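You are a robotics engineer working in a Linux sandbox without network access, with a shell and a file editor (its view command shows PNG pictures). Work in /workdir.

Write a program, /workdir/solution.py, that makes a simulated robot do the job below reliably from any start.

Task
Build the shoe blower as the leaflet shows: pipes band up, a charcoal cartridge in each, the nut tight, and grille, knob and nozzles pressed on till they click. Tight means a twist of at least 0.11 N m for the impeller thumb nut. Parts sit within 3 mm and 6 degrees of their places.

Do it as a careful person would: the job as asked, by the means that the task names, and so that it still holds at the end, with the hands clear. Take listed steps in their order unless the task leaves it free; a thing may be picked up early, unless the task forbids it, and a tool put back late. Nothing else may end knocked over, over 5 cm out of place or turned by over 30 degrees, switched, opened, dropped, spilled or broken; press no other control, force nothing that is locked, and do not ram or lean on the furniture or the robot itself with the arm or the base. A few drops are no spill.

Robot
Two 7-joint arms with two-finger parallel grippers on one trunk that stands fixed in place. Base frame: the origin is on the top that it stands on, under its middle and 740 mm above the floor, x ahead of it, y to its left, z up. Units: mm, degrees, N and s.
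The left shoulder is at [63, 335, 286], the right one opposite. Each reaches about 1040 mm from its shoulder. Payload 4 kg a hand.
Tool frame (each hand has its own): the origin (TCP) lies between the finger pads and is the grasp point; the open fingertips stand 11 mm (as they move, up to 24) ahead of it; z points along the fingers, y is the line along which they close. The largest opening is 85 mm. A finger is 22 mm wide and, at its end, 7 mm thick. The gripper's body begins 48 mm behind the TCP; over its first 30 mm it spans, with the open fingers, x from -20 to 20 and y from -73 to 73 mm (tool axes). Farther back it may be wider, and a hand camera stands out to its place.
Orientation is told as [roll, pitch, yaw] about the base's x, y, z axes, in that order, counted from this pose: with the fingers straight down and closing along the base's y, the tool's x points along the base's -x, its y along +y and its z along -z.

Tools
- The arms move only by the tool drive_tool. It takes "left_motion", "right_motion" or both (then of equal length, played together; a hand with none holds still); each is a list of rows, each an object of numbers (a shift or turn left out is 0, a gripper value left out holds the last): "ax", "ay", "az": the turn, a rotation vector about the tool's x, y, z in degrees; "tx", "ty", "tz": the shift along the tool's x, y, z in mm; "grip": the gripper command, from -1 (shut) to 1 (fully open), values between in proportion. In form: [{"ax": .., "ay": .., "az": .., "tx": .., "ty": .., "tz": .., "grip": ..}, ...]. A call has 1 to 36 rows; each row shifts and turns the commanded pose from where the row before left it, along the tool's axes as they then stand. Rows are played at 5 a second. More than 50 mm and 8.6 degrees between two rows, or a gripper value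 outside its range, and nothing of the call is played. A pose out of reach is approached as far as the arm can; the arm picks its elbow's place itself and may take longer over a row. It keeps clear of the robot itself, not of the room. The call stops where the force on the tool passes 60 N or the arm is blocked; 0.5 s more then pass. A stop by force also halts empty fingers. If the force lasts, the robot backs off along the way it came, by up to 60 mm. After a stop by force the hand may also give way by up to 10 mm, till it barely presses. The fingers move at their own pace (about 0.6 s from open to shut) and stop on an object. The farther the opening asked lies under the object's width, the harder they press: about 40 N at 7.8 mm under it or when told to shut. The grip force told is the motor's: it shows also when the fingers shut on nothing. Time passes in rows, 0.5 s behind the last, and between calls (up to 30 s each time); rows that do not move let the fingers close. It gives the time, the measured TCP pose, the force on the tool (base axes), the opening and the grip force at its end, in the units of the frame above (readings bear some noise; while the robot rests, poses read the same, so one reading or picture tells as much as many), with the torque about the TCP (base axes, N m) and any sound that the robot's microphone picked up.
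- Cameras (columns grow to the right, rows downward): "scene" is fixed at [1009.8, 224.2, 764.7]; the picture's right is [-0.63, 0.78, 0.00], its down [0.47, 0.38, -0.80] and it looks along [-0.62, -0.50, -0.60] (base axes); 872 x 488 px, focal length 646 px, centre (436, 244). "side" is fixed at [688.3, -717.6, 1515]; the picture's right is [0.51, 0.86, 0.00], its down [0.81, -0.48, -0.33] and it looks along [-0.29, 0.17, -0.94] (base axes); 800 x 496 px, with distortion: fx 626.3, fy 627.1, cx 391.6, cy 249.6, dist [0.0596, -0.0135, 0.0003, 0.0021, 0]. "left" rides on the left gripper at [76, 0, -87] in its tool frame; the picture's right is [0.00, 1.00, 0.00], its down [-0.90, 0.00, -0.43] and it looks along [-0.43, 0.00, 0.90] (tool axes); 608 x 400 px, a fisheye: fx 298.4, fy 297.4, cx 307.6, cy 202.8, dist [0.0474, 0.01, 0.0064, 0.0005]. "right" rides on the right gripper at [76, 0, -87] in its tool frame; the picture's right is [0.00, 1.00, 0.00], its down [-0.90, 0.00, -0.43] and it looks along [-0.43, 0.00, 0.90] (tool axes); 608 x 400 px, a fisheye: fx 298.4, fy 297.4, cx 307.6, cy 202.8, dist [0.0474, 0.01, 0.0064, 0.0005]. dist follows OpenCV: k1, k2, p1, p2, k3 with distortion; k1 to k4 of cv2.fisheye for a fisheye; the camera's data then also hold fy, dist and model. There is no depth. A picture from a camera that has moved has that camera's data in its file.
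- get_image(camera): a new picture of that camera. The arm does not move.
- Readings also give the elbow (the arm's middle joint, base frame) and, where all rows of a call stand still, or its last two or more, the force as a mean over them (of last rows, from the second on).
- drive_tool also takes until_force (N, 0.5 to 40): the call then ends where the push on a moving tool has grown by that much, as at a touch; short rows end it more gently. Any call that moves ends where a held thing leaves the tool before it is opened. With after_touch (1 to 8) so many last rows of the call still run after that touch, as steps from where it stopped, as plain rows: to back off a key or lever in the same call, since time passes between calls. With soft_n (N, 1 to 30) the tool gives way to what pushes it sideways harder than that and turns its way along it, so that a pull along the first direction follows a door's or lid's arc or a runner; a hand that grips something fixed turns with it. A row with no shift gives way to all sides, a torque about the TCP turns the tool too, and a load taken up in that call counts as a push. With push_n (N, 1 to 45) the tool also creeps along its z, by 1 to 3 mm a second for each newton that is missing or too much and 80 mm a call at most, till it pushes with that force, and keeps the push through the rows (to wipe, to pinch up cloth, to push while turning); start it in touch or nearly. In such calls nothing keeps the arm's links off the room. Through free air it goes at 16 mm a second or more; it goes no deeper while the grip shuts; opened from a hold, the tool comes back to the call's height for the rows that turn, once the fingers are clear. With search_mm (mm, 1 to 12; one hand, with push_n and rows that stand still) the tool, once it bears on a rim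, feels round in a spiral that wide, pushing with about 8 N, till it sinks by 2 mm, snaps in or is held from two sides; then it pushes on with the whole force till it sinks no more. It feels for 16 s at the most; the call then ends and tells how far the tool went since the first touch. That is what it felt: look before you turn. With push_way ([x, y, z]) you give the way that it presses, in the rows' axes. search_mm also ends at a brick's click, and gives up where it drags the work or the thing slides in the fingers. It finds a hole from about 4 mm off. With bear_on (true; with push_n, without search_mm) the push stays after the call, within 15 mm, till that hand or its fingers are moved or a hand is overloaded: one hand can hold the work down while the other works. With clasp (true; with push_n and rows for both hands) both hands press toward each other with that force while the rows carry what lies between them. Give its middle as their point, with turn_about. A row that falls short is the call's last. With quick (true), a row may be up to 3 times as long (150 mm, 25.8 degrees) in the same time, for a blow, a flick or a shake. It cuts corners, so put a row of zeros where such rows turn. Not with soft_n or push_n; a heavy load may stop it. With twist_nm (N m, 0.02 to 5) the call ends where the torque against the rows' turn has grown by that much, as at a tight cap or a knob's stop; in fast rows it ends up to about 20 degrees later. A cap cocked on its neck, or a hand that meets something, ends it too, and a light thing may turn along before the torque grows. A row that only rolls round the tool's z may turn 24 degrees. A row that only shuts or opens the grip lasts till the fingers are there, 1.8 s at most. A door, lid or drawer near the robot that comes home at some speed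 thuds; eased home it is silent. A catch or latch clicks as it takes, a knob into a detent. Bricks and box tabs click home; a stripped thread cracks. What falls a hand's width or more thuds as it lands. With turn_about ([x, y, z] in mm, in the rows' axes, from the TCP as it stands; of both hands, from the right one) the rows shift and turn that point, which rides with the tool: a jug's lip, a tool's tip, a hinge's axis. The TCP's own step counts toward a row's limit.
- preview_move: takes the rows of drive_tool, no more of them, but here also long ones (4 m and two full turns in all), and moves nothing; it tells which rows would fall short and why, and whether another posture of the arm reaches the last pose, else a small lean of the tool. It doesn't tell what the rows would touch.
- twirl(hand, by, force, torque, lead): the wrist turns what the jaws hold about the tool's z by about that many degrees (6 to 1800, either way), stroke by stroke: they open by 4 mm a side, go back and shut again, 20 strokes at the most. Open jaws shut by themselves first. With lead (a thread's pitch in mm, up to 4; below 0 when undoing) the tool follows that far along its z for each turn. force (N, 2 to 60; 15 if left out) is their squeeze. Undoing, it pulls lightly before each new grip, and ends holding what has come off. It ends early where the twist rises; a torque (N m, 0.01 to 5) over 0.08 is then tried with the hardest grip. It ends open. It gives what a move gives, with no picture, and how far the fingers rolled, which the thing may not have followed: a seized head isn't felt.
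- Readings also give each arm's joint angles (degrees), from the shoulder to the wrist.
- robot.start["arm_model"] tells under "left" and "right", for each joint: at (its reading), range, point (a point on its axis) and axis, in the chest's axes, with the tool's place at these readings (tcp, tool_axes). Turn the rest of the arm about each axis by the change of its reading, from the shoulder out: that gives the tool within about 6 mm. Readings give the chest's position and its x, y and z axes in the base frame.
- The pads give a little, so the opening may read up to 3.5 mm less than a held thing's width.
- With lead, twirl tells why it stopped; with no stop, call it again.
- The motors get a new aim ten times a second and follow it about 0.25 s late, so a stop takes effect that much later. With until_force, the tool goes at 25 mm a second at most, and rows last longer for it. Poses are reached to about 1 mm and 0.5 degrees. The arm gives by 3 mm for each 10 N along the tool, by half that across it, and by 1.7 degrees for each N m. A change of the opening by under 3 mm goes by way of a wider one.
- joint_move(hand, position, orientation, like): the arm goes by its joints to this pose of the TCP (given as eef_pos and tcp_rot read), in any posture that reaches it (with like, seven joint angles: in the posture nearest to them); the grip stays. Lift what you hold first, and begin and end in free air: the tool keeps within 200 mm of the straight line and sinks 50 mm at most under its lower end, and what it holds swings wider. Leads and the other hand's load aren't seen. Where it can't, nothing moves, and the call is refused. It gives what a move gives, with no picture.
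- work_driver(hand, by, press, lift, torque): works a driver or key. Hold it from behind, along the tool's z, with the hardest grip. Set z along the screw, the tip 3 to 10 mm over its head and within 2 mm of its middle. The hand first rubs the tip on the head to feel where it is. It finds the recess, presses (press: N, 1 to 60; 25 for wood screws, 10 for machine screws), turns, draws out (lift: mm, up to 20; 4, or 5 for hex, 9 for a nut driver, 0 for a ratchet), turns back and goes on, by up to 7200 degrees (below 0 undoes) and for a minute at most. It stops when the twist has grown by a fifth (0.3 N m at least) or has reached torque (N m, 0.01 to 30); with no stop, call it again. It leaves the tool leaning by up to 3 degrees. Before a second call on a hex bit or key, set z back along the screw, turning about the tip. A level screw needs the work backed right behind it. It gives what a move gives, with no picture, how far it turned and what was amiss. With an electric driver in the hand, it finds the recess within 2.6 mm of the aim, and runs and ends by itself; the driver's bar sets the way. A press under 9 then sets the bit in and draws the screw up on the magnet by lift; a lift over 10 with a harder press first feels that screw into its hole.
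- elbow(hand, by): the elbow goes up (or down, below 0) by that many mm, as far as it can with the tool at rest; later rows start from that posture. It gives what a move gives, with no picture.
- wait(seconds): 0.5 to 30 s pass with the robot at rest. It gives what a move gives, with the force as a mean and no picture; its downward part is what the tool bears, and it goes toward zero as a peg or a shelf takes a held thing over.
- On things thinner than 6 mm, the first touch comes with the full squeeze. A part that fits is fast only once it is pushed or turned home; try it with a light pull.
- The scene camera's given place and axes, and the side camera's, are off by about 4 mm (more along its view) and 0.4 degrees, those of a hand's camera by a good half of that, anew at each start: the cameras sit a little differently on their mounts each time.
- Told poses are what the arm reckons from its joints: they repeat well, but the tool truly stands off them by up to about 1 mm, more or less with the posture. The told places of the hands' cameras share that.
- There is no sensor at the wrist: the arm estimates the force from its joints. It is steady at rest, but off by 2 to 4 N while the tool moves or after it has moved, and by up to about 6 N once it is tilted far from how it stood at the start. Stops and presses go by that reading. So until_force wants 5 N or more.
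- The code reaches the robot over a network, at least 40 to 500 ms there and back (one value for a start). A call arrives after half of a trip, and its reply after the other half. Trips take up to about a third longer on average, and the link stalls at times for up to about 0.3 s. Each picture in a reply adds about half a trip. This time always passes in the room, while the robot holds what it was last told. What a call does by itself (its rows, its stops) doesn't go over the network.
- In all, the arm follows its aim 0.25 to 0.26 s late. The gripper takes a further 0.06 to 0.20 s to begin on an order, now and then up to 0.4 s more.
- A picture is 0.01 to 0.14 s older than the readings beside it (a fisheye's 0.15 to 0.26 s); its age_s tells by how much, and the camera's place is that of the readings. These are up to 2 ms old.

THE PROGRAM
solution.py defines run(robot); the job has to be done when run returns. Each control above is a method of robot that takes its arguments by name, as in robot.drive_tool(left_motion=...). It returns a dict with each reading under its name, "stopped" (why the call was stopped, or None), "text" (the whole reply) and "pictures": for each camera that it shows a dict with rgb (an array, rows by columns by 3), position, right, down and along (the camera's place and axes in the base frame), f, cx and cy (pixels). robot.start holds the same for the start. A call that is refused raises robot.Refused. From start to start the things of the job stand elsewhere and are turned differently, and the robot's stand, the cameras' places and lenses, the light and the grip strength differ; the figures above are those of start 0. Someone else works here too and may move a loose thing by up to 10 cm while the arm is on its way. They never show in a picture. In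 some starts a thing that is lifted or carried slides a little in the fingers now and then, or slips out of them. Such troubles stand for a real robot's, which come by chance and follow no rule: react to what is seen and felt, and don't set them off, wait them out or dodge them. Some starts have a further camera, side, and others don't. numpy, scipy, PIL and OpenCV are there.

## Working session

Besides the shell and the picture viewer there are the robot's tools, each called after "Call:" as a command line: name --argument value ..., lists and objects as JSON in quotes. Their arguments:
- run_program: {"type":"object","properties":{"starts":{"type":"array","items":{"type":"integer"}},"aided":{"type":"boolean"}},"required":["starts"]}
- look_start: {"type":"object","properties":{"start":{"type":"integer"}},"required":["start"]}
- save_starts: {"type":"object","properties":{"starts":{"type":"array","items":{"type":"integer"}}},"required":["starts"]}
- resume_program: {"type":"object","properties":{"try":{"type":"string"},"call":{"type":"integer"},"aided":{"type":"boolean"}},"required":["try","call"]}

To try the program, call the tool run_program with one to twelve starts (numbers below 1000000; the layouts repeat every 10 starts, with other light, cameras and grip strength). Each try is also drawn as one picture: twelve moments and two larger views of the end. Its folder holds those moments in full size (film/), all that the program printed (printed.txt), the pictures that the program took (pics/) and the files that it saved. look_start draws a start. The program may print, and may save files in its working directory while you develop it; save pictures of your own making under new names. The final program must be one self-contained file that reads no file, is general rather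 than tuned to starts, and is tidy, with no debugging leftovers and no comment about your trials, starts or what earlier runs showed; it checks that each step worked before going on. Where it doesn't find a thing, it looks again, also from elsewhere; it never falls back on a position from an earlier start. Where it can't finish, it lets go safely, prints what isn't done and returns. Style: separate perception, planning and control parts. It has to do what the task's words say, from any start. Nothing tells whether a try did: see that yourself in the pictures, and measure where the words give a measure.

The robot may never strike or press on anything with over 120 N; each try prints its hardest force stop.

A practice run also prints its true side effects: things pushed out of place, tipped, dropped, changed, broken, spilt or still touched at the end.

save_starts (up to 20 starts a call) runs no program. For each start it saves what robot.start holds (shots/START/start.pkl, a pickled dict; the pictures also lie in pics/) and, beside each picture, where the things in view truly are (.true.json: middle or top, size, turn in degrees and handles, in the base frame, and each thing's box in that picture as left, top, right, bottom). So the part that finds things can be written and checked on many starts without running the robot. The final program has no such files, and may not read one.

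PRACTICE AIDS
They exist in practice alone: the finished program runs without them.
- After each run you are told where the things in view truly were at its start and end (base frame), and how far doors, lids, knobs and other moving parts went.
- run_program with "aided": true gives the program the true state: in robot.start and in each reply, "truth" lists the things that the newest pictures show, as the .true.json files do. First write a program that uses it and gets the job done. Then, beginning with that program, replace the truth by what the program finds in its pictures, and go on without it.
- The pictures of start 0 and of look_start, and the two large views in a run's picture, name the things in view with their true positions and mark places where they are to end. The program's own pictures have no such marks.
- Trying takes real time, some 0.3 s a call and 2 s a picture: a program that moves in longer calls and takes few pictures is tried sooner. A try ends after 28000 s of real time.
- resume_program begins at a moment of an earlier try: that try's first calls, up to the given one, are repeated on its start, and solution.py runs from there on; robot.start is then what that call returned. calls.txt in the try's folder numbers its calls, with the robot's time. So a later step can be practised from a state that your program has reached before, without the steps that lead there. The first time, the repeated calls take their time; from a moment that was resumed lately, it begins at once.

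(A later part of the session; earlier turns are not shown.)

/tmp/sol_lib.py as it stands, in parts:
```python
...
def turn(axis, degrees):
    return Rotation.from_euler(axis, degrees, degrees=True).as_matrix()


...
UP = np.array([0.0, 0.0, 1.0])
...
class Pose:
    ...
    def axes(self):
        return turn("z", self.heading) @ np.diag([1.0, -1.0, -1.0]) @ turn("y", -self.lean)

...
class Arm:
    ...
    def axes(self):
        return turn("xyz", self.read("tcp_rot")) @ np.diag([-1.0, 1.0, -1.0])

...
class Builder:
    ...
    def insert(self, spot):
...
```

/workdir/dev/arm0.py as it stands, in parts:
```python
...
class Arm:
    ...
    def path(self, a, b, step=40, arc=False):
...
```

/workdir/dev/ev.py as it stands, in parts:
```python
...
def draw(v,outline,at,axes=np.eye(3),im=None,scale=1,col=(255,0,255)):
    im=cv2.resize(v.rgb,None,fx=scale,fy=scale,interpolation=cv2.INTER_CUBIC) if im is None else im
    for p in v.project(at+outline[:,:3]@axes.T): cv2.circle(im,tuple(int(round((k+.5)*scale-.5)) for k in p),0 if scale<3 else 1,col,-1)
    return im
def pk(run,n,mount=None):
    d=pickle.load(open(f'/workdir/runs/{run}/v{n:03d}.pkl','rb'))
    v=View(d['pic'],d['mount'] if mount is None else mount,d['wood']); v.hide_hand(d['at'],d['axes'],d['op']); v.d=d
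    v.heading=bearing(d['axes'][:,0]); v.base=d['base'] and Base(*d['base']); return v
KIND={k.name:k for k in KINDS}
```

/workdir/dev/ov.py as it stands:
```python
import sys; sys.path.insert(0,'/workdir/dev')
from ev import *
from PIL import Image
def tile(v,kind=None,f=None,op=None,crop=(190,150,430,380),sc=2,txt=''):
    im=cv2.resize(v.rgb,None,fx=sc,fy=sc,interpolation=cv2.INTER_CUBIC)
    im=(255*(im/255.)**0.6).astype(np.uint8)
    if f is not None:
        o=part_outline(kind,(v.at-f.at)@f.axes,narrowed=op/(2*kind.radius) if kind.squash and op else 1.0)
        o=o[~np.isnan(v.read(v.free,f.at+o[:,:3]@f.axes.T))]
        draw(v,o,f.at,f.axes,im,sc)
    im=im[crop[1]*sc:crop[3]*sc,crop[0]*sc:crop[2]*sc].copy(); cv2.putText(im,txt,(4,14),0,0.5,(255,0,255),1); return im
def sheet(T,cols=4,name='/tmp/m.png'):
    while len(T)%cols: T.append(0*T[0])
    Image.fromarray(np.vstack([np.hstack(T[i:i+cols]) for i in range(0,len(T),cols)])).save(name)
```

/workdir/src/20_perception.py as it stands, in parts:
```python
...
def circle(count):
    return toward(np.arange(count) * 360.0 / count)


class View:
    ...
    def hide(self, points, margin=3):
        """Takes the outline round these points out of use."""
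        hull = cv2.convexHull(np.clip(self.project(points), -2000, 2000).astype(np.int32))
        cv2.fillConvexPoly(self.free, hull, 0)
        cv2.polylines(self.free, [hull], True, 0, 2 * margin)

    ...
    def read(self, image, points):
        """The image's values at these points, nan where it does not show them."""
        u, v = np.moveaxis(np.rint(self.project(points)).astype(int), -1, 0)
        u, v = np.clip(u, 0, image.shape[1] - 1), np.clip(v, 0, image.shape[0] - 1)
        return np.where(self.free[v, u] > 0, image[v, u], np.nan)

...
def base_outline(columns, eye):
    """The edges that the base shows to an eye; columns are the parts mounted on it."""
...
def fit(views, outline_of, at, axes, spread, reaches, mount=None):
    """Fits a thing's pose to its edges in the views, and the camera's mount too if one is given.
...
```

```bash
cd /workdir && cat > dev/seg.sh <<'E'
#!/bin/bash
# seg.sh RUN from_pic to_pic [width]
awk -v a=$2 -v b=$3 '/^  pic /{n=$2} n>=a && n<=b' /workdir/runs/$1/log.txt | sed 's/stopped in row/row/; s/until_force=/uf/; s/^ *//' | cut -c1-${4:-170}
E
chmod +x dev/seg.sh; dev/seg.sh 013_start0 26 30 260; echo ------; dev/seg.sh 013_start2 38 47 200
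```

```text
pic 26
held  [ 266.45 -377.92   85.55] s0.94 v0.73 off [ 0.39 -0.02  0.04] tilt 0.0 <impeller [266.0, -379.0] z61.0 t0> <nut [266.0, -379.0] z85.0 t0>
RELEASE
t95 1rows -> [ 269.  -380.1  113.6] h-13 l8.1 F[-2.6, 0.7, 0.4] op35.2/0.0  
t96 3rows -> [ 268.7 -380.3  147.6] h-13 l8.0 F[-1.2, 1.7, -0.1] op35.2/0.1  
pic 27
base [ 236.06 -327.5     0.3 ] s1.00 v0.51 yaw 80.62 off [ 0.12 -0.23]
part nut [ 266.3  -377.93   85.05] s0.77 v1.00 off [0.09 0.16 0.05] <impeller [266.0, -379.0] z61.0 t0> <nut [266.0, -379.0] z85.0 t0>
TIGHTEN
t97 3rows -> [ 266.3 -377.   131.8] h-13 l0.4 F[-1.6, 2.0, 1.0] op35.2/0.1  
t99 5rows uf9.0 -> [ 266.5 -378.8  112.2] h-13 l0.5 F[0.3, 1.9, -1.7] op35.2/0.0  
t159  by=1800 force=15 torque=0.22 lead=1.0 -> [ 267.  -377.7  110.7] h-232 l0.1 F[-1.1, -0.1, -0.8] op32.3/0.0  {'fingers rolled': 339.0, 'strokes': 8}
t160  by=1800 force=15 torque=0.22 lead=1.0 -> [ 267.  -377.7  110.7] h-232 l0.1 F[-0.9, -0.7, -1.0] op21.6/39.8 the wrist has no room to roll {'fingers rolled': 0.0, 'strokes': 0}
t161  by=1800 force=15 torque=0.22 lead=1.0 -> [ 267.  -377.7  110.7] h-232 l0.1 F[-0.9, -0.4, -1.4] op21.6/39.3 the wrist has no room to roll {'fingers rolled': 0.0, 'strokes': 0}
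t162  by=1800 force=15 torque=0.22 lead=1.0 -> [ 267.  -377.7  110.7] h-232 l0.1 F[-0.9, -0.5, -1.5] op21.6/39.7 the wrist has no room to roll {'fingers rolled': 0.0, 'strokes': 0}
t163  by=1800 force=15 torque=0.22 lead=1.0 -> [ 267.  -377.7  110.7] h-232 l0.1 F[-0.8, -0.6, -1.4] op21.6/39.8 the wrist has no room to roll {'fingers rolled': 0.0, 'strokes': 0}
t164  by=1800 force=15 torque=0.22 lead=1.0 -> [ 267.  -377.7  110.7] h-232 l0.1 F[-0.9, -0.6, -1.2] op21.6/39.3 the wrist has no room to roll {'fingers rolled': 0.0, 'strokes': 0}
t166 5rows -> [ 267.2 -377.8  145.7] h-232 l0.1 F[-1.1, 2.1, -18.6] op21.6/39.9  
pic 28
base [ 236.26 -342.38   -0.08] s0.22 v0.62 yaw 81.09 off [  0.21 -14.88]
!! TROUBLE BaseMoved the base has been moved
FIND_BASE
t174 36rows -> [ 280.  -327.4  270.2] h1 l0.2 F[-2.5, -0.4, 1.1] op85.1/0.0  
pic 29
base [ 247.2  -339.12    0.47] s0.97 v0.96 yaw 82.64 off [-2.05 -1.18]
TIGHTEN
t178 6rows -> [ 280.  -388.2  130.9] h1 l-0.1 F[-1.6, 0.7, -1.9] op85.1/0.0  
t179 5rows uf9.0 -> [ 278.4 -388.   111.9] h1 l-0.1 F[-1.1, 1.0, -1.2] op85.1/0.0  
t241  by=1800 force=15 torque=0.22 lead=1.0 -> [ 280.1 -388.7  110.1] h-169 l0.7 F[-0.6, 1.3, -0.5] op32.3/0.1  {'fingers rolled': 890.0, 'strokes': 6}
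t311  by=1800 force=15 torque=0.22 lead=1.0 -> [ 279.7 -388.4  106.5] h-170 l1.2 F[-0.9, 1.1, -0.6] op32.3/0.0  {'fingers rolled': 900.0, 'strokes': 6}
t333  by=1800 force=15 torque=0.22 lead=1.0 -> [ 279.7 -388.9  106. ] h-34 l-1.3 F[-1.0, 0.7, -1.0] op32.3/0.0 the twist at the wrist rose to the torque asked for {'fingers rolled': 21.0, 'strokes': 2}
t334 5rows -> [ 279.2 -388.6  141.2] h-34 l-1.3 F[-1.8, 0.6, -1.3] op32.3/0.0  
pic 30
base [ 247.89 -338.51    0.47] s0.97 v0.39 yaw 82.77 off [0.69 0.61]
part nut [ 279.65 -388.16   79.03] s0.64 v1.00 off [-0.27 -0.23  0.03] <impeller [279.0, -389.0] z61.0 t0> <nut [279.0, -389.0] z79.0 t0>
DO_STEP cowl (-45.0, -38.0)
FETCH cowl (-45.0, -38.0)
APPROACH cowl (-45.0, -38.0)
plan cowl@[ 294. -547.] pose[ 294. -547.   44.]h-63l0 roll -20
t338 11rows -> [ 294.3 -547.3  125.8] h-63 l0.1 F[-0.8, -0.5, -1.6] op85.1/0.1  
------
pic 38
held  [ 395.35 -692.8     0.  ] s0.57 v0.75 off [ 0.43 -0.66  0.  ] tilt 0.0 <pad [396.0, -692.0] z0.0 t1>
t328 7rows -> [ 395.4 -692.4   84. ] h-47 l-0.0 F[0.7, -0.3, -0.3] op37.1/3.7  
pic 39
held  [ 395.25 -692.69   54.58] s0.51 v0.76 off [0.17 0.75 0.03] tilt 0.1 <pad [395.0, -692.0] z54.0 t0>
held SLID [ 393.37 -691.23   55.05] s0.75 v0.81 off [-2.18  0.36  0.51] tilt -12.5 <pad [395.0, -692.0] z54.0 t0>
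INSERT (-45.0, -38.0)
HOVER (-45.0, -38.0)
t333 16rows -> [ 342.9 -403.6  186.5] h-15 l12.6 F[-0.9, -0.9, -0.6] op37.1/4.3  
pic 40
held  [ 334.73 -401.98  159.1 ] s0.77 v0.80 off [ 0.09  0.04 -0.05] tilt 0.0 <impeller [349.0, -406.0] z61.0 t0> <cowl [349.0, -405.0] z58.0 t0> <pad [338.0, -402.0] z151.0 t13> <nut [349.0, -406.0] z
base [ 318.68 -355.88    0.37] s0.96 v0.69 yaw 81.02 off [0.04 0.26]
LINE_UP (-45.0, -38.0) [0. 0. 0.]
t335 5rows -> [ 357.7 -408.7  138.2] h-15 l12.5 F[-0.8, -1.1, 0.2] op37.1/3.7  
pic 41
held  [ 349.39 -406.82  111.03] s0.77 v0.81 off [ 0.06  0.05 -0.01] tilt 0.0 <impeller [349.0, -406.0] z61.0 t0> <cowl [349.0, -405.0] z58.0 t0> <pad [353.0, -407.0] z102.0 t13> <nut [349.0, -406.0] z
base [ 318.58 -355.86    0.74] s1.00 v0.31 yaw 81.07 off [-0.1   0.02]
t336 2rows -> [ 357.4 -406.8  138.4] h-15 l12.5 F[-0.4, -0.5, -0.6] op37.1/4.1  
pic 42
held  [ 349.18 -405.31  111.03] s0.75 v0.81 off [ 0.06  0.05 -0.02] tilt 0.0 <impeller [349.0, -406.0] z61.0 t0> <cowl [349.0, -405.0] z58.0 t0> <pad [353.0, -406.0] z103.0 t13> <nut [349.0, -406.0] z
base [ 318.65 -355.89    0.5 ] s1.00 v0.30 yaw 81.07 off [ 0.07 -0.03]
t338 2rows -> [ 358.1 -408.5  138.3] h-15 l12.5 F[-0.1, -0.2, -0.9] op37.1/4.2  
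pic 43
held  [ 349.46 -406.84  111.05] s0.77 v0.81 off [ 0.07  0.07 -0.01] tilt 0.0 <impeller [349.0, -406.0] z61.0 t0> <cowl [349.0, -405.0] z58.0 t0> <pad [353.0, -407.0] z102.0 t13> <nut [349.0, -406.0] z
base [ 318.67 -355.99    0.63] s1.00 v0.31 yaw 81.08 off [ 0.01 -0.1 ]
LOWER 9.0
t340 7rows uf9.0 -> [ 356.6 -407.6  129.9] h-15 l12.7 F[-0.2, 0.8, 7.0] op37.4/4.2  
pic 44
held  [ 350.52 -408.34  102.19] s0.33 v0.84 off [ 3.06 -1.72 -0.01] tilt 0.2 <impeller [349.0, -406.0] z61.0 t0> <cowl [350.0, -406.0] z58.0 t0> <pad [352.0, -406.0] z98.0 t5> <nut [349.0, -406.0] z79
held SLID [ 358.55 -408.53  106.58] s0.84 v0.79 off [10.86  0.14  4.41] tilt -10.9 <impeller [349.0, -406.0] z61.0 t0> <cowl [350.0, -406.0] z58.0 t0> <pad [352.0, -406.0] z98.0 t5> <nut [349.0, -406.
t342 2rows -> [ 357.5 -408.1  131.8] h-15 l12.5 F[1.7, 0.9, -0.9] op37.1/4.1  
pic 45
held  [ 359.61 -409.41  108.83] s0.90 v0.79 off [-0.14 -0.14 -0.09] tilt -11.1 <impeller [349.0, -406.0] z61.0 t0> <cowl [350.0, -406.0] z58.0 t0> <pad [353.0, -407.0] z100.0 t6> <nut [349.0, -406.0] 
base [ 318.85 -355.92    0.51] s1.00 v0.41 yaw 81.12 off [0.18 0.07]
LINE_UP (-45.0, -38.0) [0. 0. 0.]
t344 3rows -> [ 351.4 -406.1  133.9] h-15 l23.6 F[0.0, 0.0, 0.1] op37.1/3.6  
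pic 46
held  [ 349.35 -406.25  110.94] s0.98 v0.79 off [-0.15 -0.11 -0.06] tilt -0.0 <impeller [349.0, -406.0] z61.0 t0> <cowl [350.0, -406.0] z58.0 t0> <pad [343.0, -404.0] z103.0 t5> <nut [349.0, -406.0] z
base [ 319.27 -356.02    0.61] s0.90 v0.39 yaw 81.03 off [ 0.43 -0.1 ]
LOWER 9.0
!! TROUBLE Dropped it slipped out of the fingers
t347 7rows uf9.0 -> [ 352.3 -406.3  124.3] h-15 l23.5 F[0.4, -0.9, 0.9] op36.7/2.4 row 7 : the held thing left the tool 
SURVEY [filter pad] [ 352.3 -406.3  124.3]
t350 8rows -> [ 351.7 -406.1  270.3] h-15 l-0.0 F[0.1, 0.6, -1.3] op85.0/0.2  {'heard': 'thud, thud, thud'}
pic 47
note gri(243,-569)2.0 car(381,-140)2.0 car(329,-99)2.0 kno(265,-707)1.5 noz(353,-25)2.0 car(274,-691)-1.5 kno(413,-10)-1.1 kno(485,4)-1.6 kno(84,-178)-0.8 kno(84,-178)-0.7 | lacks ['fil1']
t356 21rows -> [ 351.7 -406.2  269.9] h115 l-0.2 F[-0.3, 0.6, -1.7] op85.0/0.1  
```

```bash
cd /workdir && dev/seg.sh 013_start3 146 151 330; echo -----; dev/seg.sh 013_start3 38 52 120 | grep -v '^base\|^pic'
```

```text
pic 146
held  [ 252.71 -446.37  161.6 ] s0.49 v0.82 off [ 0.    0.14 -0.02] tilt -0.0 <pipe [252.0, -445.0] z58.0 t0> <cartridge [252.0, -445.0] z162.0 t1>
held SLID [ 239.72 -438.65  152.54] s0.43 v0.88 off [-15.11   0.11  -9.08] tilt 12.2 <pipe [252.0, -445.0] z58.0 t0> <cartridge [252.0, -445.0] z162.0 t1>
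RELEASE
t618 1rows -> [ 252.8 -445.1  214.3] h-31 l-0.0 F[0.4, 1.9, -1.3] op37.1/0.0  
t620 3rows -> [ 252.2 -446.3  251.2] h-31 l-0.1 F[0.6, 0.9, 0.6] op37.1/0.0  
pic 147
base [ 295.92 -330.03    0.24] s0.75 v1.00 yaw 91.60 off [ 0.16 -0.  ]
part cartridge [ 252.6  -446.78  161.99] s0.98 v1.00 off [ 0.61  0.11 -0.01] <pipe [251.0, -445.0] z58.0 t0> <cartridge [252.0, -446.0] z162.0 t0>
DO_STEP cartridge (-39.0, 47.8)
FETCH cartridge (-39.0, 47.8)
APPROACH cartridge (-39.0, 47.8)
plan cartridge@[399.  89.] pose[399.  89.  52.]h51l0 roll 0
t626 30rows -> [431.7  28.6 251.3] h43 l-1.6 F[5.7, -15.9, -1.7] op85.3/0.1  
TEXT ['right hand out of reach, approached as far as the arm can: row 24 (row 24: the arm would meet the other arm; short by 22.0 mm and 2.0 degrees)']
pic 148
note car(350,-113)2.0 noz(332,14)2.0 noz(263,80)2.0 noz(292,-83)2.0 car(357,-59)2.0 car(398,90)2.0 | lacks []
plan cartridge@[398.  90.] pose[398.  90.  52.]h51l0 roll 0
t629 9rows -> [431.6  28.5 251.4] h43 l-1.6 F[6.1, -16.4, -1.6] op37.4/0.0  
TEXT ['right hand out of reach, approached as far as the arm can: row 1 (row 1: the arm would meet the other arm; short by 0.0 mm and 3.0 degrees)']
pic 149
part cartridge [398.35  89.74  -0.  ] s0.51 v1.00 off [ 0.44 -0.57 -0.  ] <cartridge [400.0, 91.0] z0.0 t0>
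t630 8rows -> [431.6  28.5 251.4] h43 l-1.6 F[6.1, -16.3, -1.4] op37.4/0.1  
TEXT ['right hand out of reach, approached as far as the arm can: row 1 (row 1: the arm would meet the other arm; short by 10.0 mm and 0.0 degrees)']
t631 36rows uf9.0 -> [431.6  28.5 251.4] h43 l-1.6 F[6.1, -16.3, -1.4] op37.4/0.0  
TEXT ['right hand out of reach, approached as far as the arm can: row 1 (row 1: the arm would meet the other arm; short by 5.0 mm and 0.0 degrees)']
t632 1rows -> [431.5  28.5 251.3] h43 l-1.6 F[6.0, -15.6, -2.4] op0.0/32.4  
!! TROUBLE Trouble the fingers missed the cartridge
BACK_OUT
t633 1rows -> [432.   29.1 251.1] h43 l-1.7 F[5.4, -15.6, -2.5] op10.1/0.1  
FIND_BASE
t634 17rows -> [431.9  28.9 251. ] h43 l-1.8 F[5.7, -16.4, -2.0] op85.3/0.0  
TEXT ['right hand out of reach, approached as far as the arm can: row 1 (row 1: the arm would meet the other arm; short by 1.0 mm and 3.0 degrees)']
pic 150
base [-18.3  325.44   0.  ] s0.39 v0.66 yaw -12.37 off [-8.37  3.54]
t636 17rows -> [431.9  28.9 251. ] h43 l-1.8 F[5.9, -16.3, -2.1] op85.3/0.0  
TEXT ['right hand out of reach, approached as far as the arm can: row 1 (row 1: the arm would meet the other arm; short by 1.0 mm and 3.0 degrees)']
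pic 151
base [ 17.21 314.48  -0.01] s0.37 v0.86 yaw -10.58 off [ 24.14 -10.42]
t638 16rows -> [431.9  28.9 251. ] h43 l-1.8 F[5.8, -16.0, -2.1] op85.3/0.1  
TEXT ['right hand out of reach, approached as far as the arm can: row 1 (row 1: the arm would meet the other arm; short by 1.0 mm and 3.0 degrees)']
-----
part filter pad [ 369.06 -686.88    0.07] s0.96 v1.00 off [-0.23 -0.52  0.07] <pad [369.0, -686.0] z0.0 t0>
t314 2rows -> [ 369.1 -687.4   50.3] h-49 l-0.2 F[0.9, 1.6, 1.1] op63.4/0.1  
t316 6rows uf9.0 -> [ 368.9 -686.    28.3] h-49 l-0.2 F[1.1, 1.4, 0.9] op63.4/0.1  
t317 1rows -> [ 369.1 -686.1   28.7] h-49 l-0.2 F[1.3, 0.6, 1.3] op37.4/5.2  
held  [ 368.92 -687.09    0.1 ] s0.77 v0.75 off [ 0.07 -0.24  0.1 ] tilt 0.0 <pad [369.0, -686.0] z0.0 t0>
t319 7rows -> [ 369.1 -685.8   84.3] h-49 l-0.3 F[1.1, 1.2, 0.2] op37.4/3.9  
held  [ 369.26 -686.58   55.52] s0.75 v0.74 off [0.14 0.25 0.03] tilt 0.0 <pad [369.0, -685.0] z55.0 t0>
INSERT (-45.0, -38.0)
HOVER (-45.0, -38.0)
!! TROUBLE Dropped it slipped out of the fingers
t322 18rows -> [ 381.2 -636.9  196.5] h-44 l-0.4 F[0.9, 1.6, -1.4] op36.4/0.1 row 7 : the held thing left the tool {'hea
SURVEY [filter pad] [ 381.2 -636.9  196.5]
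t324 6rows -> [ 379.5 -638.8  270.1] h-44 l0.1 F[0.2, -0.7, -0.2] op85.3/0.1  
note gri(238,-599)2.0 fil(381,-645)1.0 kno(173,-620)1.6 car(189,-624)-1.6 | lacks []
FETCH filter pad (-45.0, -38.0)
APPROACH filter pad (-45.0, -38.0)
plan filter pad@[ 381. -645.] pose[ 381. -645.   29.]h-44l0 roll 0
t327 8rows -> [ 381.1 -644.9   93.4] h-44 l0.4 F[1.3, 1.0, 1.8] op85.3/0.1  
note fil(382,-645)2.0 | lacks []
plan filter pad@[ 382. -645.] pose[ 382. -645.   29.]h-44l0 roll 0
t329 5rows -> [ 381.8 -645.6   50. ] h-44 l-0.2 F[0.4, 3.5, 1.3] op63.4/0.1  
part filter pad [ 381.68 -644.92    0.07] s0.97 v1.00 off [-0.24  0.35  0.07] <pad [381.0, -644.0] z0.0 t0>
t331 6rows uf9.0 -> [ 382.6 -644.8   29.1] h-44 l-0.2 F[1.2, 0.8, 1.0] op63.4/0.0  
t333 1rows -> [ 382.9 -644.8   29.6] h-44 l-0.2 F[0.8, 1.4, 2.4] op37.4/4.3  
held  [ 381.61 -645.35    0.05] s0.63 v0.75 off [ 0.25 -0.36  0.05] tilt 0.0 <pad [382.0, -644.0] z0.0 t0>
t335 7rows -> [ 382.8 -644.8   83.7] h-44 l-0.3 F[0.5, 2.2, 0.4] op37.4/3.7  
held  [ 382.29 -644.42   54.51] s0.74 v0.76 off [0.12 0.62 0.06] tilt 0.0 <pad [382.0, -644.0] z54.0 t0>
held SLID [ 383.62 -646.25   57.54] s0.97 v0.74 off [2.35 0.25 3.09] tilt -4.0 <pad [382.0, -644.0] z54.0 t0>
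INSERT (-45.0, -38.0)
HOVER (-45.0, -38.0)
t339 16rows -> [ 321.4 -369.   184.9] h-9 l4.2 F[0.1, 0.8, 2.3] op37.4/3.9  
held  [ 320.44 -370.13  158.86] s0.95 v0.72 off [ 0.08 -0.08  0.03] tilt 0.6 <impeller [336.0, -371.0] z61.0 t0> <cowl [
LINE_UP (-45.0, -38.0) [0. 0. 0.]
t341 5rows -> [ 336.8 -370.9  137.2] h-9 l3.8 F[0.4, 2.6, 0.1] op37.4/3.9  
held  [ 335.6  -372.19  111.29] s1.00 v0.72 off [ 0.15 -0.08 -0.03] tilt 0.2 <impeller [336.0, -371.0] z61.0 t0> <cowl [
LOWER 9.0
t343 7rows uf9.0 -> [ 336.8 -371.7  129.2] h-9 l3.8 F[-0.2, 2.2, 2.3] op37.4/3.5 row 7 : FORCE 
held  [ 335.17 -372.3   103.29] s0.62 v0.72 off [-0.76  0.24  0.08] tilt 0.2 <impeller [336.0, -371.0] z61.0 t0> <cowl [
held SLID [ 335.81 -372.72  104.16] s0.97 v0.72 off [-0.07 -0.07  0.95] tilt 0.8 <impeller [336.0, -371.0] z61.0 t0> <co
t345 2rows -> [ 336.3 -371.6  136.4] h-9 l3.7 F[-0.1, 1.9, 0.1] op37.4/4.0  
held  [ 335.85 -372.91  111.38] s0.98 v0.72 off [0.07 0.03 0.07] tilt 0.8 <impeller [336.0, -371.0] z61.0 t0> <cowl [335
LINE_UP (-45.0, -38.0) [0. 0. 0.]
t346 2rows -> [ 336.  -371.7  136.2] h-9 l3.8 F[-0.6, 1.2, 0.5] op37.4/4.1  
held  [ 335.57 -372.94  111.35] s0.98 v0.72 off [ 0.07 -0.    0.09] tilt 0.8 <impeller [336.0, -371.0] z61.0 t0> <cowl [
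t347 2rows -> [ 337.2 -370.9  136.1] h-9 l3.8 F[-0.2, 0.8, 1.3] op37.4/4.0  
held  [ 336.31 -371.9   111.15] s0.97 v0.74 off [0.11 0.05 0.08] tilt 0.8 <impeller [336.0, -371.0] z61.0 t0> <cowl [335
LOWER 9.0
t350 7rows uf9.0 -> [ 336.8 -370.8  128.2] h-9 l3.8 F[-0.9, 2.6, -0.1] op37.4/3.8 row 7 : FORCE 
held  [ 334.95 -372.04  103.03] s0.62 v0.72 off [-0.77 -0.06  0.07] tilt 0.8 <impeller [336.0, -371.0] z61.0 t0> <cowl [
held SLID [ 335.2  -372.02  103.7 ] s0.92 v0.74 off [-0.53 -0.    0.74] tilt 1.5 <impeller [336.0, -371.0] z61.0 t0> <co
t351 2rows -> [ 336.5 -370.9  136. ] h-9 l3.7 F[0.0, 1.9, 0.2] op37.4/4.1  
```

```bash
cd /workdir && dev/seg.sh 013_start0 63 72 110 | grep  '^base\|^pic\|!!' | paste -sd' ' | fold -w 220; dev/seg.sh 013_start0 120 128 110 | grep  '^base\|^pic\|!!' | paste -sd' ' | fold -w 220;  dev/seg.sh 013_start1 1 15 130 | grep '^base\|^mount\|note'; python3 - <<'E'
import sys; sys.path.insert(0,'/workdir/dev')
from ov import *
T=[]
for run,n in (('013_start0',65),('013_start0',72),('013_start0',122),('013_start3',94)):
    v=pk(run,n); b=v.base; cols=v.d['mounted']; im=v.rgb.copy()
    h=v.d['hold']; k=KIND[h[0]]; foot=v.at+v.axes@h[1][0]; rim=k.radius*circle(24); v.hide(foot+np.vstack([rim,rim+k.height*UP]))
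    ax=turn('z',b.yaw); o=base_outline(cols,(v.at-b.at)@ax); o=o[~np.isnan(v.read(v.free,b.at+o[:,:3]@ax.T))]
    f=fit([v],partial(base_outline,cols),b.at,ax,(50,50,.5,0,0,20),(3,2,1.5)); print(n,f.at-b.at,f.support,f.seen)
    draw(v,o,b.at,ax,im); T.append(im)
sheet(T,2)
E
```

```text
pic 63 pic 64 base [ 247.87 -338.11    0.42] s0.84 v0.47 yaw 82.81 off [0.09 0.41] pic 65 base [ 247.18 -337.9     0.05] s0.62 v0.16 yaw 82.70 off [-0.69  0.21] !! TROUBLE BaseMoved the base has been moved pic 66 base [ 
248.2  -338.77    0.54] s0.98 v0.75 yaw 82.59 off [1.47 0.36] pic 67 base [ 248.07 -338.2     0.48] s0.86 v0.47 yaw 82.81 off [-0.13  0.57] pic 68 base [ 247.54 -337.67    0.11] s0.66 v0.16 yaw 82.71 off [-0.52  0.52] pi
c 69 base [ 247.65 -337.96    0.2 ] s0.75 v0.16 yaw 82.75 off [ 0.1  -0.29] pic 70 pic 71 base [ 247.98 -337.87    0.29] s0.83 v0.16 yaw 82.75 off [0.33 0.09] pic 72 base [ 247.59 -337.7     0.08] s0.62 v0.16 yaw 82.70 o
ff [-0.38  0.17] !! TROUBLE BaseMoved the base has been moved
pic 120 base [ 247.56 -340.16    0.01] s0.87 v1.00 yaw 82.77 off [ 0.17 -0.23] pic 121 base [ 246.6  -341.1    -0.02] s0.68 v0.97 yaw 82.74 off [-0.96 -0.95] pic 122 base [ 246.55 -341.73   -0.01] s0.65 v0.97 yaw 82.78 o
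ff [-0.05 -0.62] !! TROUBLE BaseMoved the base has been moved pic 123 base [ 247.14 -339.14    0.21] s0.99 v0.84 yaw 82.48 off [-0.59 -1.33] pic 124 base [ 247.13 -340.18    0.08] s0.88 v1.00 yaw 82.77 off [-0.01 -1.04] 
pic 125 base [ 246.95 -341.16   -0.08] s0.69 v0.97 yaw 82.75 off [-0.18 -0.98] pic 126 base [ 246.85 -341.47   -0.02] s0.65 v0.97 yaw 82.76 off [-0.1  -0.31] pic 127 pic 128 base [ 246.48 -341.22   -0.02] s0.65 v0.96 yaw
 82.76 off [-0.37  0.26] !! TROUBLE BaseMoved the base has been moved
base [ 341.31 -342.82   -0.57] s0.59 v0.98 yaw 72.49 off [-0.49 -1.22]
base [ 342.21 -345.96   -0.04] s0.62 v0.39 yaw 73.11 off [-2.79 -1.66]
base [ 335.09 -340.1    -0.21] s0.47 v0.49 yaw -107.42 off [ -6.61 -16.3 ]
base [ 333.56 -340.82   -0.27] s0.58 v0.78 yaw 72.15 off [-1.54 -1.52]
base [ 314.33 -201.24   -0.  ] s0.09 v0.89 yaw -47.35 off [-8.57 -4.44]
base [ 344.22 -344.73    0.09] s0.56 v0.63 yaw 72.46 off [4.52 0.97]
base [ 340.45 -344.76   -0.56] s0.73 v1.00 yaw 72.46 off [-0.45  0.84]
base [ 340.51 -347.46   -2.91] s0.97 v0.81 yaw 72.22 off [ 0.06 -2.7 ]
base [ 340.04 -343.6    -2.73] s0.70 v0.94 yaw 72.41 off [-0.41  1.15]
base [ 336.19 -344.57   -2.48] s0.65 v0.92 yaw 72.31 off [-4.26  0.19]
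base [ 336.52 -347.95   -2.86] s0.84 v0.96 yaw 72.29 off [-3.93 -3.19]
mount [ 338.3  -345.89   -0.1 ] s0.95 v0.91 [ 2.06 -0.01 -3.83 -0.24  0.13  0.04]
note nut(395,-666)1.0 noz(319,-74)1.0 noz(325,65)1.0 imp(426,-563)0.9 fil(456,-666)0.9 car(463,-64)0.9 noz(221,29)0.8 car(415,-94)
note nut(395,-667)2.0 gri(248,-564)1.0 imp(428,-562)1.9 kno(182,-555)1.0 cow(331,-577)1.4 fil(457,-667)1.8 | lacks ['pip4', 'noz1'
note pip(131,-115)1.0 pip(144,-178)1.0 noz(326,62)2.0 noz(319,-76)2.0 noz(231,-76)1.0 noz(222,27)1.6 car(414,-94)1.5 car(428,24)1.
note pip(117,-52)1.0 pip(131,-115)2.0 pip(144,-179)2.0 pip(158,-241)1.4 noz(222,28)2.0 noz(319,-75)2.0 noz(231,-75)2.0 car(414,-93
65 [-0.01  0.12  0.04] 0.625 0.16216216216216217
72 [-0.4   0.17  0.07] 0.6170212765957447 0.15932203389830507
122 [-0.05 -0.63 -0.01] 0.6494252873563219 0.9666666666666667
94 [-0.13  0.4   0.1 ] 0.5471698113207547 0.1879432624113475
```

View /tmp/m.png

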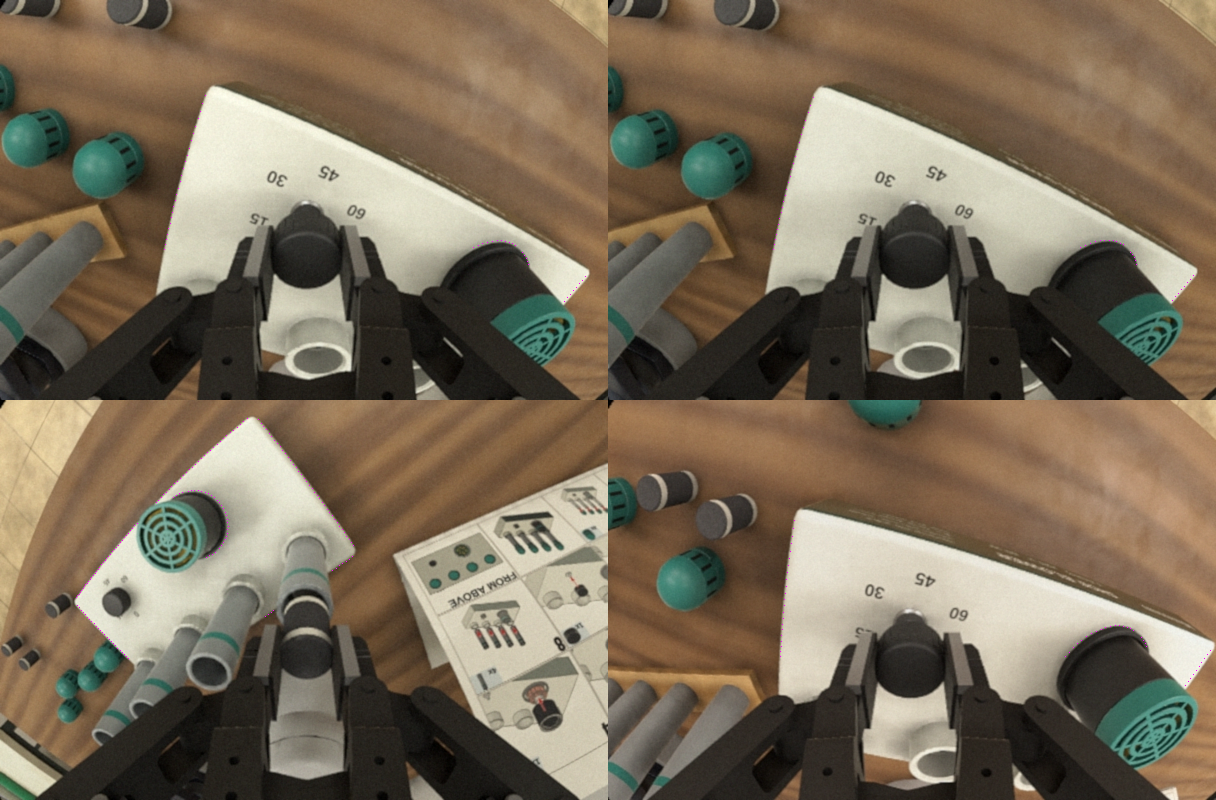

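```bash
cd /workdir && wc -l src/*.py dev/*.py && cat src/00_head.py src/10_kit.py
```

```text
   45 src/00_head.py
  115 src/10_kit.py
  495 src/20_perception.py
  128 src/30_planning.py
   81 src/40_control.py
  248 src/50_job.py
  100 dev/arm0.py
   48 dev/ba_base.py
   19 dev/ev.py
   83 dev/geo.py
   16 dev/mont.py
   14 dev/ov.py
   22 dev/prof.py
   32 dev/prof2.py
   71 dev/spy.py
   23 dev/sum.py
   15 dev/t_bench.py
   25 dev/t_detect.py
   10 dev/vm.py
   58 dev/x0.py
   38 dev/xlib.py
 1686 total
"""Builds the shoe blower in the leaflet's order.

Units are mm, degrees, N and s; places are in the robot's base frame.
The file has five parts: the kit, perception, planning, control and the job.
"""
from dataclasses import dataclass, field, replace
from functools import cached_property, partial
from itertools import combinations, product

import cv2
import numpy as np
from scipy.spatial.transform import Rotation


class Trouble(Exception):
    """A step that did not work out."""


def turn(axis, degrees):
    return Rotation.from_euler(axis, degrees, degrees=True).as_matrix()


def wrap(degrees):
    return (degrees + 180.0) % 360.0 - 180.0


def bearing(vector):
    return np.degrees(np.arctan2(vector[1], vector[0]))


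def toward(degrees):
    angle = np.radians(degrees)
    return np.stack([np.cos(angle), np.sin(angle), np.zeros_like(angle)], -1)


def point(xy, z):
    return np.array([xy[0], xy[1], z], float)


def gap(a, b):
    """Level distance between two places."""
    return float(np.hypot(a[0] - b[0], a[1] - b[1]))


UP = np.array([0.0, 0.0, 1.0])


# ------------------------------------------------------------------ The kit

@dataclass(frozen=True)
class Kind:
    """A kind of part. All of them are round and stand on their foot."""
    name: str
    colour: str
    profile: tuple       # its outer shape from the foot up, as radius and height
    face: tuple          # radii at which its top shows its colour
    tips: float          # height of the fingertips over its foot when it is gripped
    mouth: float         # height of its foot where it first meets its mate
    seat: float          # height of its foot when it is home
    rims: tuple = ()     # edges on its top: radius, depth, and brighter outside (1), inside (-1) or either (0)
    bands: tuple = ()    # edges on its wall: height, and brighter below (1), above (-1) or either (0)
    foot: float = 0.0    # height of its foot where it is laid out
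    sunk: float = 0.0    # how much of it its mate hides
    squash: float = 0.0  # how much narrower the fingers may make it
    clicks: bool = False

    @cached_property
    def radius(self):
        return max(radius for radius, _ in self.profile)

    @cached_property
    def height(self):
        return self.profile[-1][1]

    @cached_property
    def shoulder(self):
        """Height at which its upright wall ends."""
        return max(z for radius, z in self.profile if radius > self.radius - 1.5)


def drum(radius, height, lower_bevel, upper_bevel):
    return ((radius - lower_bevel, 0), (radius, lower_bevel),
            (radius, height - upper_bevel), (radius - upper_bevel, height))


def dome(radius, bottom, top):
    return tuple((radius * np.cos(angle), bottom + (top - bottom) * np.sin(angle))
                 for angle in np.linspace(0, np.pi / 2, 16))


IMPELLER = Kind("impeller", "red", drum(22.8, 18, 0.1, 0.1), face=(5, 14, 21), tips=5, mouth=90, seat=61,
                rims=((19.3, 0, 0), (6.85, 0, 0), (3.25, 0, 1)))
NUT = Kind("nut", "pale", drum(10.9, 12, 0.3, 0.55), face=(6, 8), tips=3, mouth=90, seat=85, rims=((3.05, 0, 1),))
COWL = Kind("cowl", "dark", drum(28.9, 46, 1.2, 0.4), face=(22, 26.5), tips=25, mouth=91, seat=58,
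            rims=((20.6, 4, 0),), sunk=7)
PAD = Kind("filter pad", "yellow", drum(24.45, 14, 0.45, 0.9), face=(6, 14, 21), tips=5.8, mouth=104, seat=100,
           sunk=4, squash=13)
GRILLE = Kind("grille", "teal", drum(28.75, 14, 0.1, 0.2), face=(5, 13, 20, 26.5), tips=3, mouth=114, seat=104,
              rims=((25.35, 0, 1), (21.4, 0, -1), (18.15, 0, 1), (14.4, 0, -1), (11.2, 0, 1)), clicks=True)
KNOB = Kind("knob", "dark", drum(14.9, 18, 0.55, 1.4), face=(4, 9, 12.5), tips=2.5, mouth=74, seat=60, clicks=True)
PIPE = Kind("pipe", "grey", drum(15.95, 130, 1.4, 0.1), face=(14.2,), tips=96, mouth=78, seat=58,
            rims=((12.35, 0, 1),), bands=((104.2, 0), (112.1, 0)), foot=10, sunk=20)
CARTRIDGE = Kind("cartridge", "dark", drum(11.7, 40, 1.5, 0.8), face=(4, 9), tips=28, mouth=188, seat=162,
                 bands=((6.85, 1), (33.35, -1), (38.6, 1)), sunk=26)
NOZZLE = Kind("nozzle", "teal", ((20.6, 0), *dome(20.15, 27.4, 44.5)), face=(6, 12, 17), tips=6, mouth=202, seat=176,
              clicks=True)
KINDS = (IMPELLER, NUT, COWL, PAD, GRILLE, KNOB, PIPE, CARTRIDGE, NOZZLE)

# The base in its own frame: x along the row of sockets, y toward them.
DECK_Z, DECK_HALF = 58.0, np.array([155.0, 83.0])
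FAN, TIMER = (-45.0, -38.0), (85.0, -38.0)
SOCKETS = [(x, 47.8) for x in (-117.0, -39.0, 39.0, 117.0)]
RING_RADIUS, RING_Z, SHAFT_Z = 33.3, 64.3, 90.0
SOCKET_BORE, SOCKET_RADIUS, SOCKET_Z = 16.2, 21.0, 78.1

# The leaflet's steps: which part goes where on the base.
STEPS = ([(kind, FAN) for kind in (IMPELLER, NUT, COWL, PAD, GRILLE)] + [(KNOB, TIMER)]
         + [(kind, socket) for kind in (PIPE, CARTRIDGE, NOZZLE) for socket in SOCKETS])
NUT_HOME, NUT_PITCH, NUT_TWIST = 79.0, 1.0, 0.22


@dataclass(eq=False)
class Part:
    kind: Kind
    at: np.ndarray       # middle of its foot
    score: float = 1.0

    @property
    def column(self):
        """The upright cylinder that it fills: x, y, radius, bottom, top."""
        return (*self.at[:2], self.kind.radius, self.at[2], self.at[2] + self.kind.height)


@dataclass(frozen=True)
class Base:
    at: np.ndarray
    yaw: float

    def place(self, xy, z=0.0):
        return self.at + turn("z", self.yaw) @ point(xy, z)

    def distance(self, points):
        """How far these points are from its body, which is taken as wide as its skirt."""
        own = (points - self.at) @ turn("z", self.yaw)
        return np.linalg.norm(np.maximum(np.abs(own) - (*DECK_HALF, DECK_Z), 0), axis=-1)


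def tip_ahead(opening):
    """How far the fingertips stand ahead of the TCP."""
    return 24.3 - 13.3 * (opening / 85.0) ** 2.5


def gripper_shapes(opening):
    """Convex shapes that enclose the gripper, by their corners in the tool frame."""
    half, tip = opening / 2, tip_ahead(opening)
    finger = [(11, half, tip), (11, half + 7, tip), (14, half + 21, tip - 28), (14, half, tip - 55)]
    links = [(20, half, tip - 38), (20, half + 42, tip - 38), (20, 75, -65), (20, half, -65)]
    palm = [(20, 0, -47), (20, 75, -47), (40, 75, -75), (40, 0, -75)]
    return [np.array([(face * x, side * y, z) for x, y, z in shape for face in (-1, 1)])
            for shape in (finger, links, palm) for side in (-1, 1)]
```

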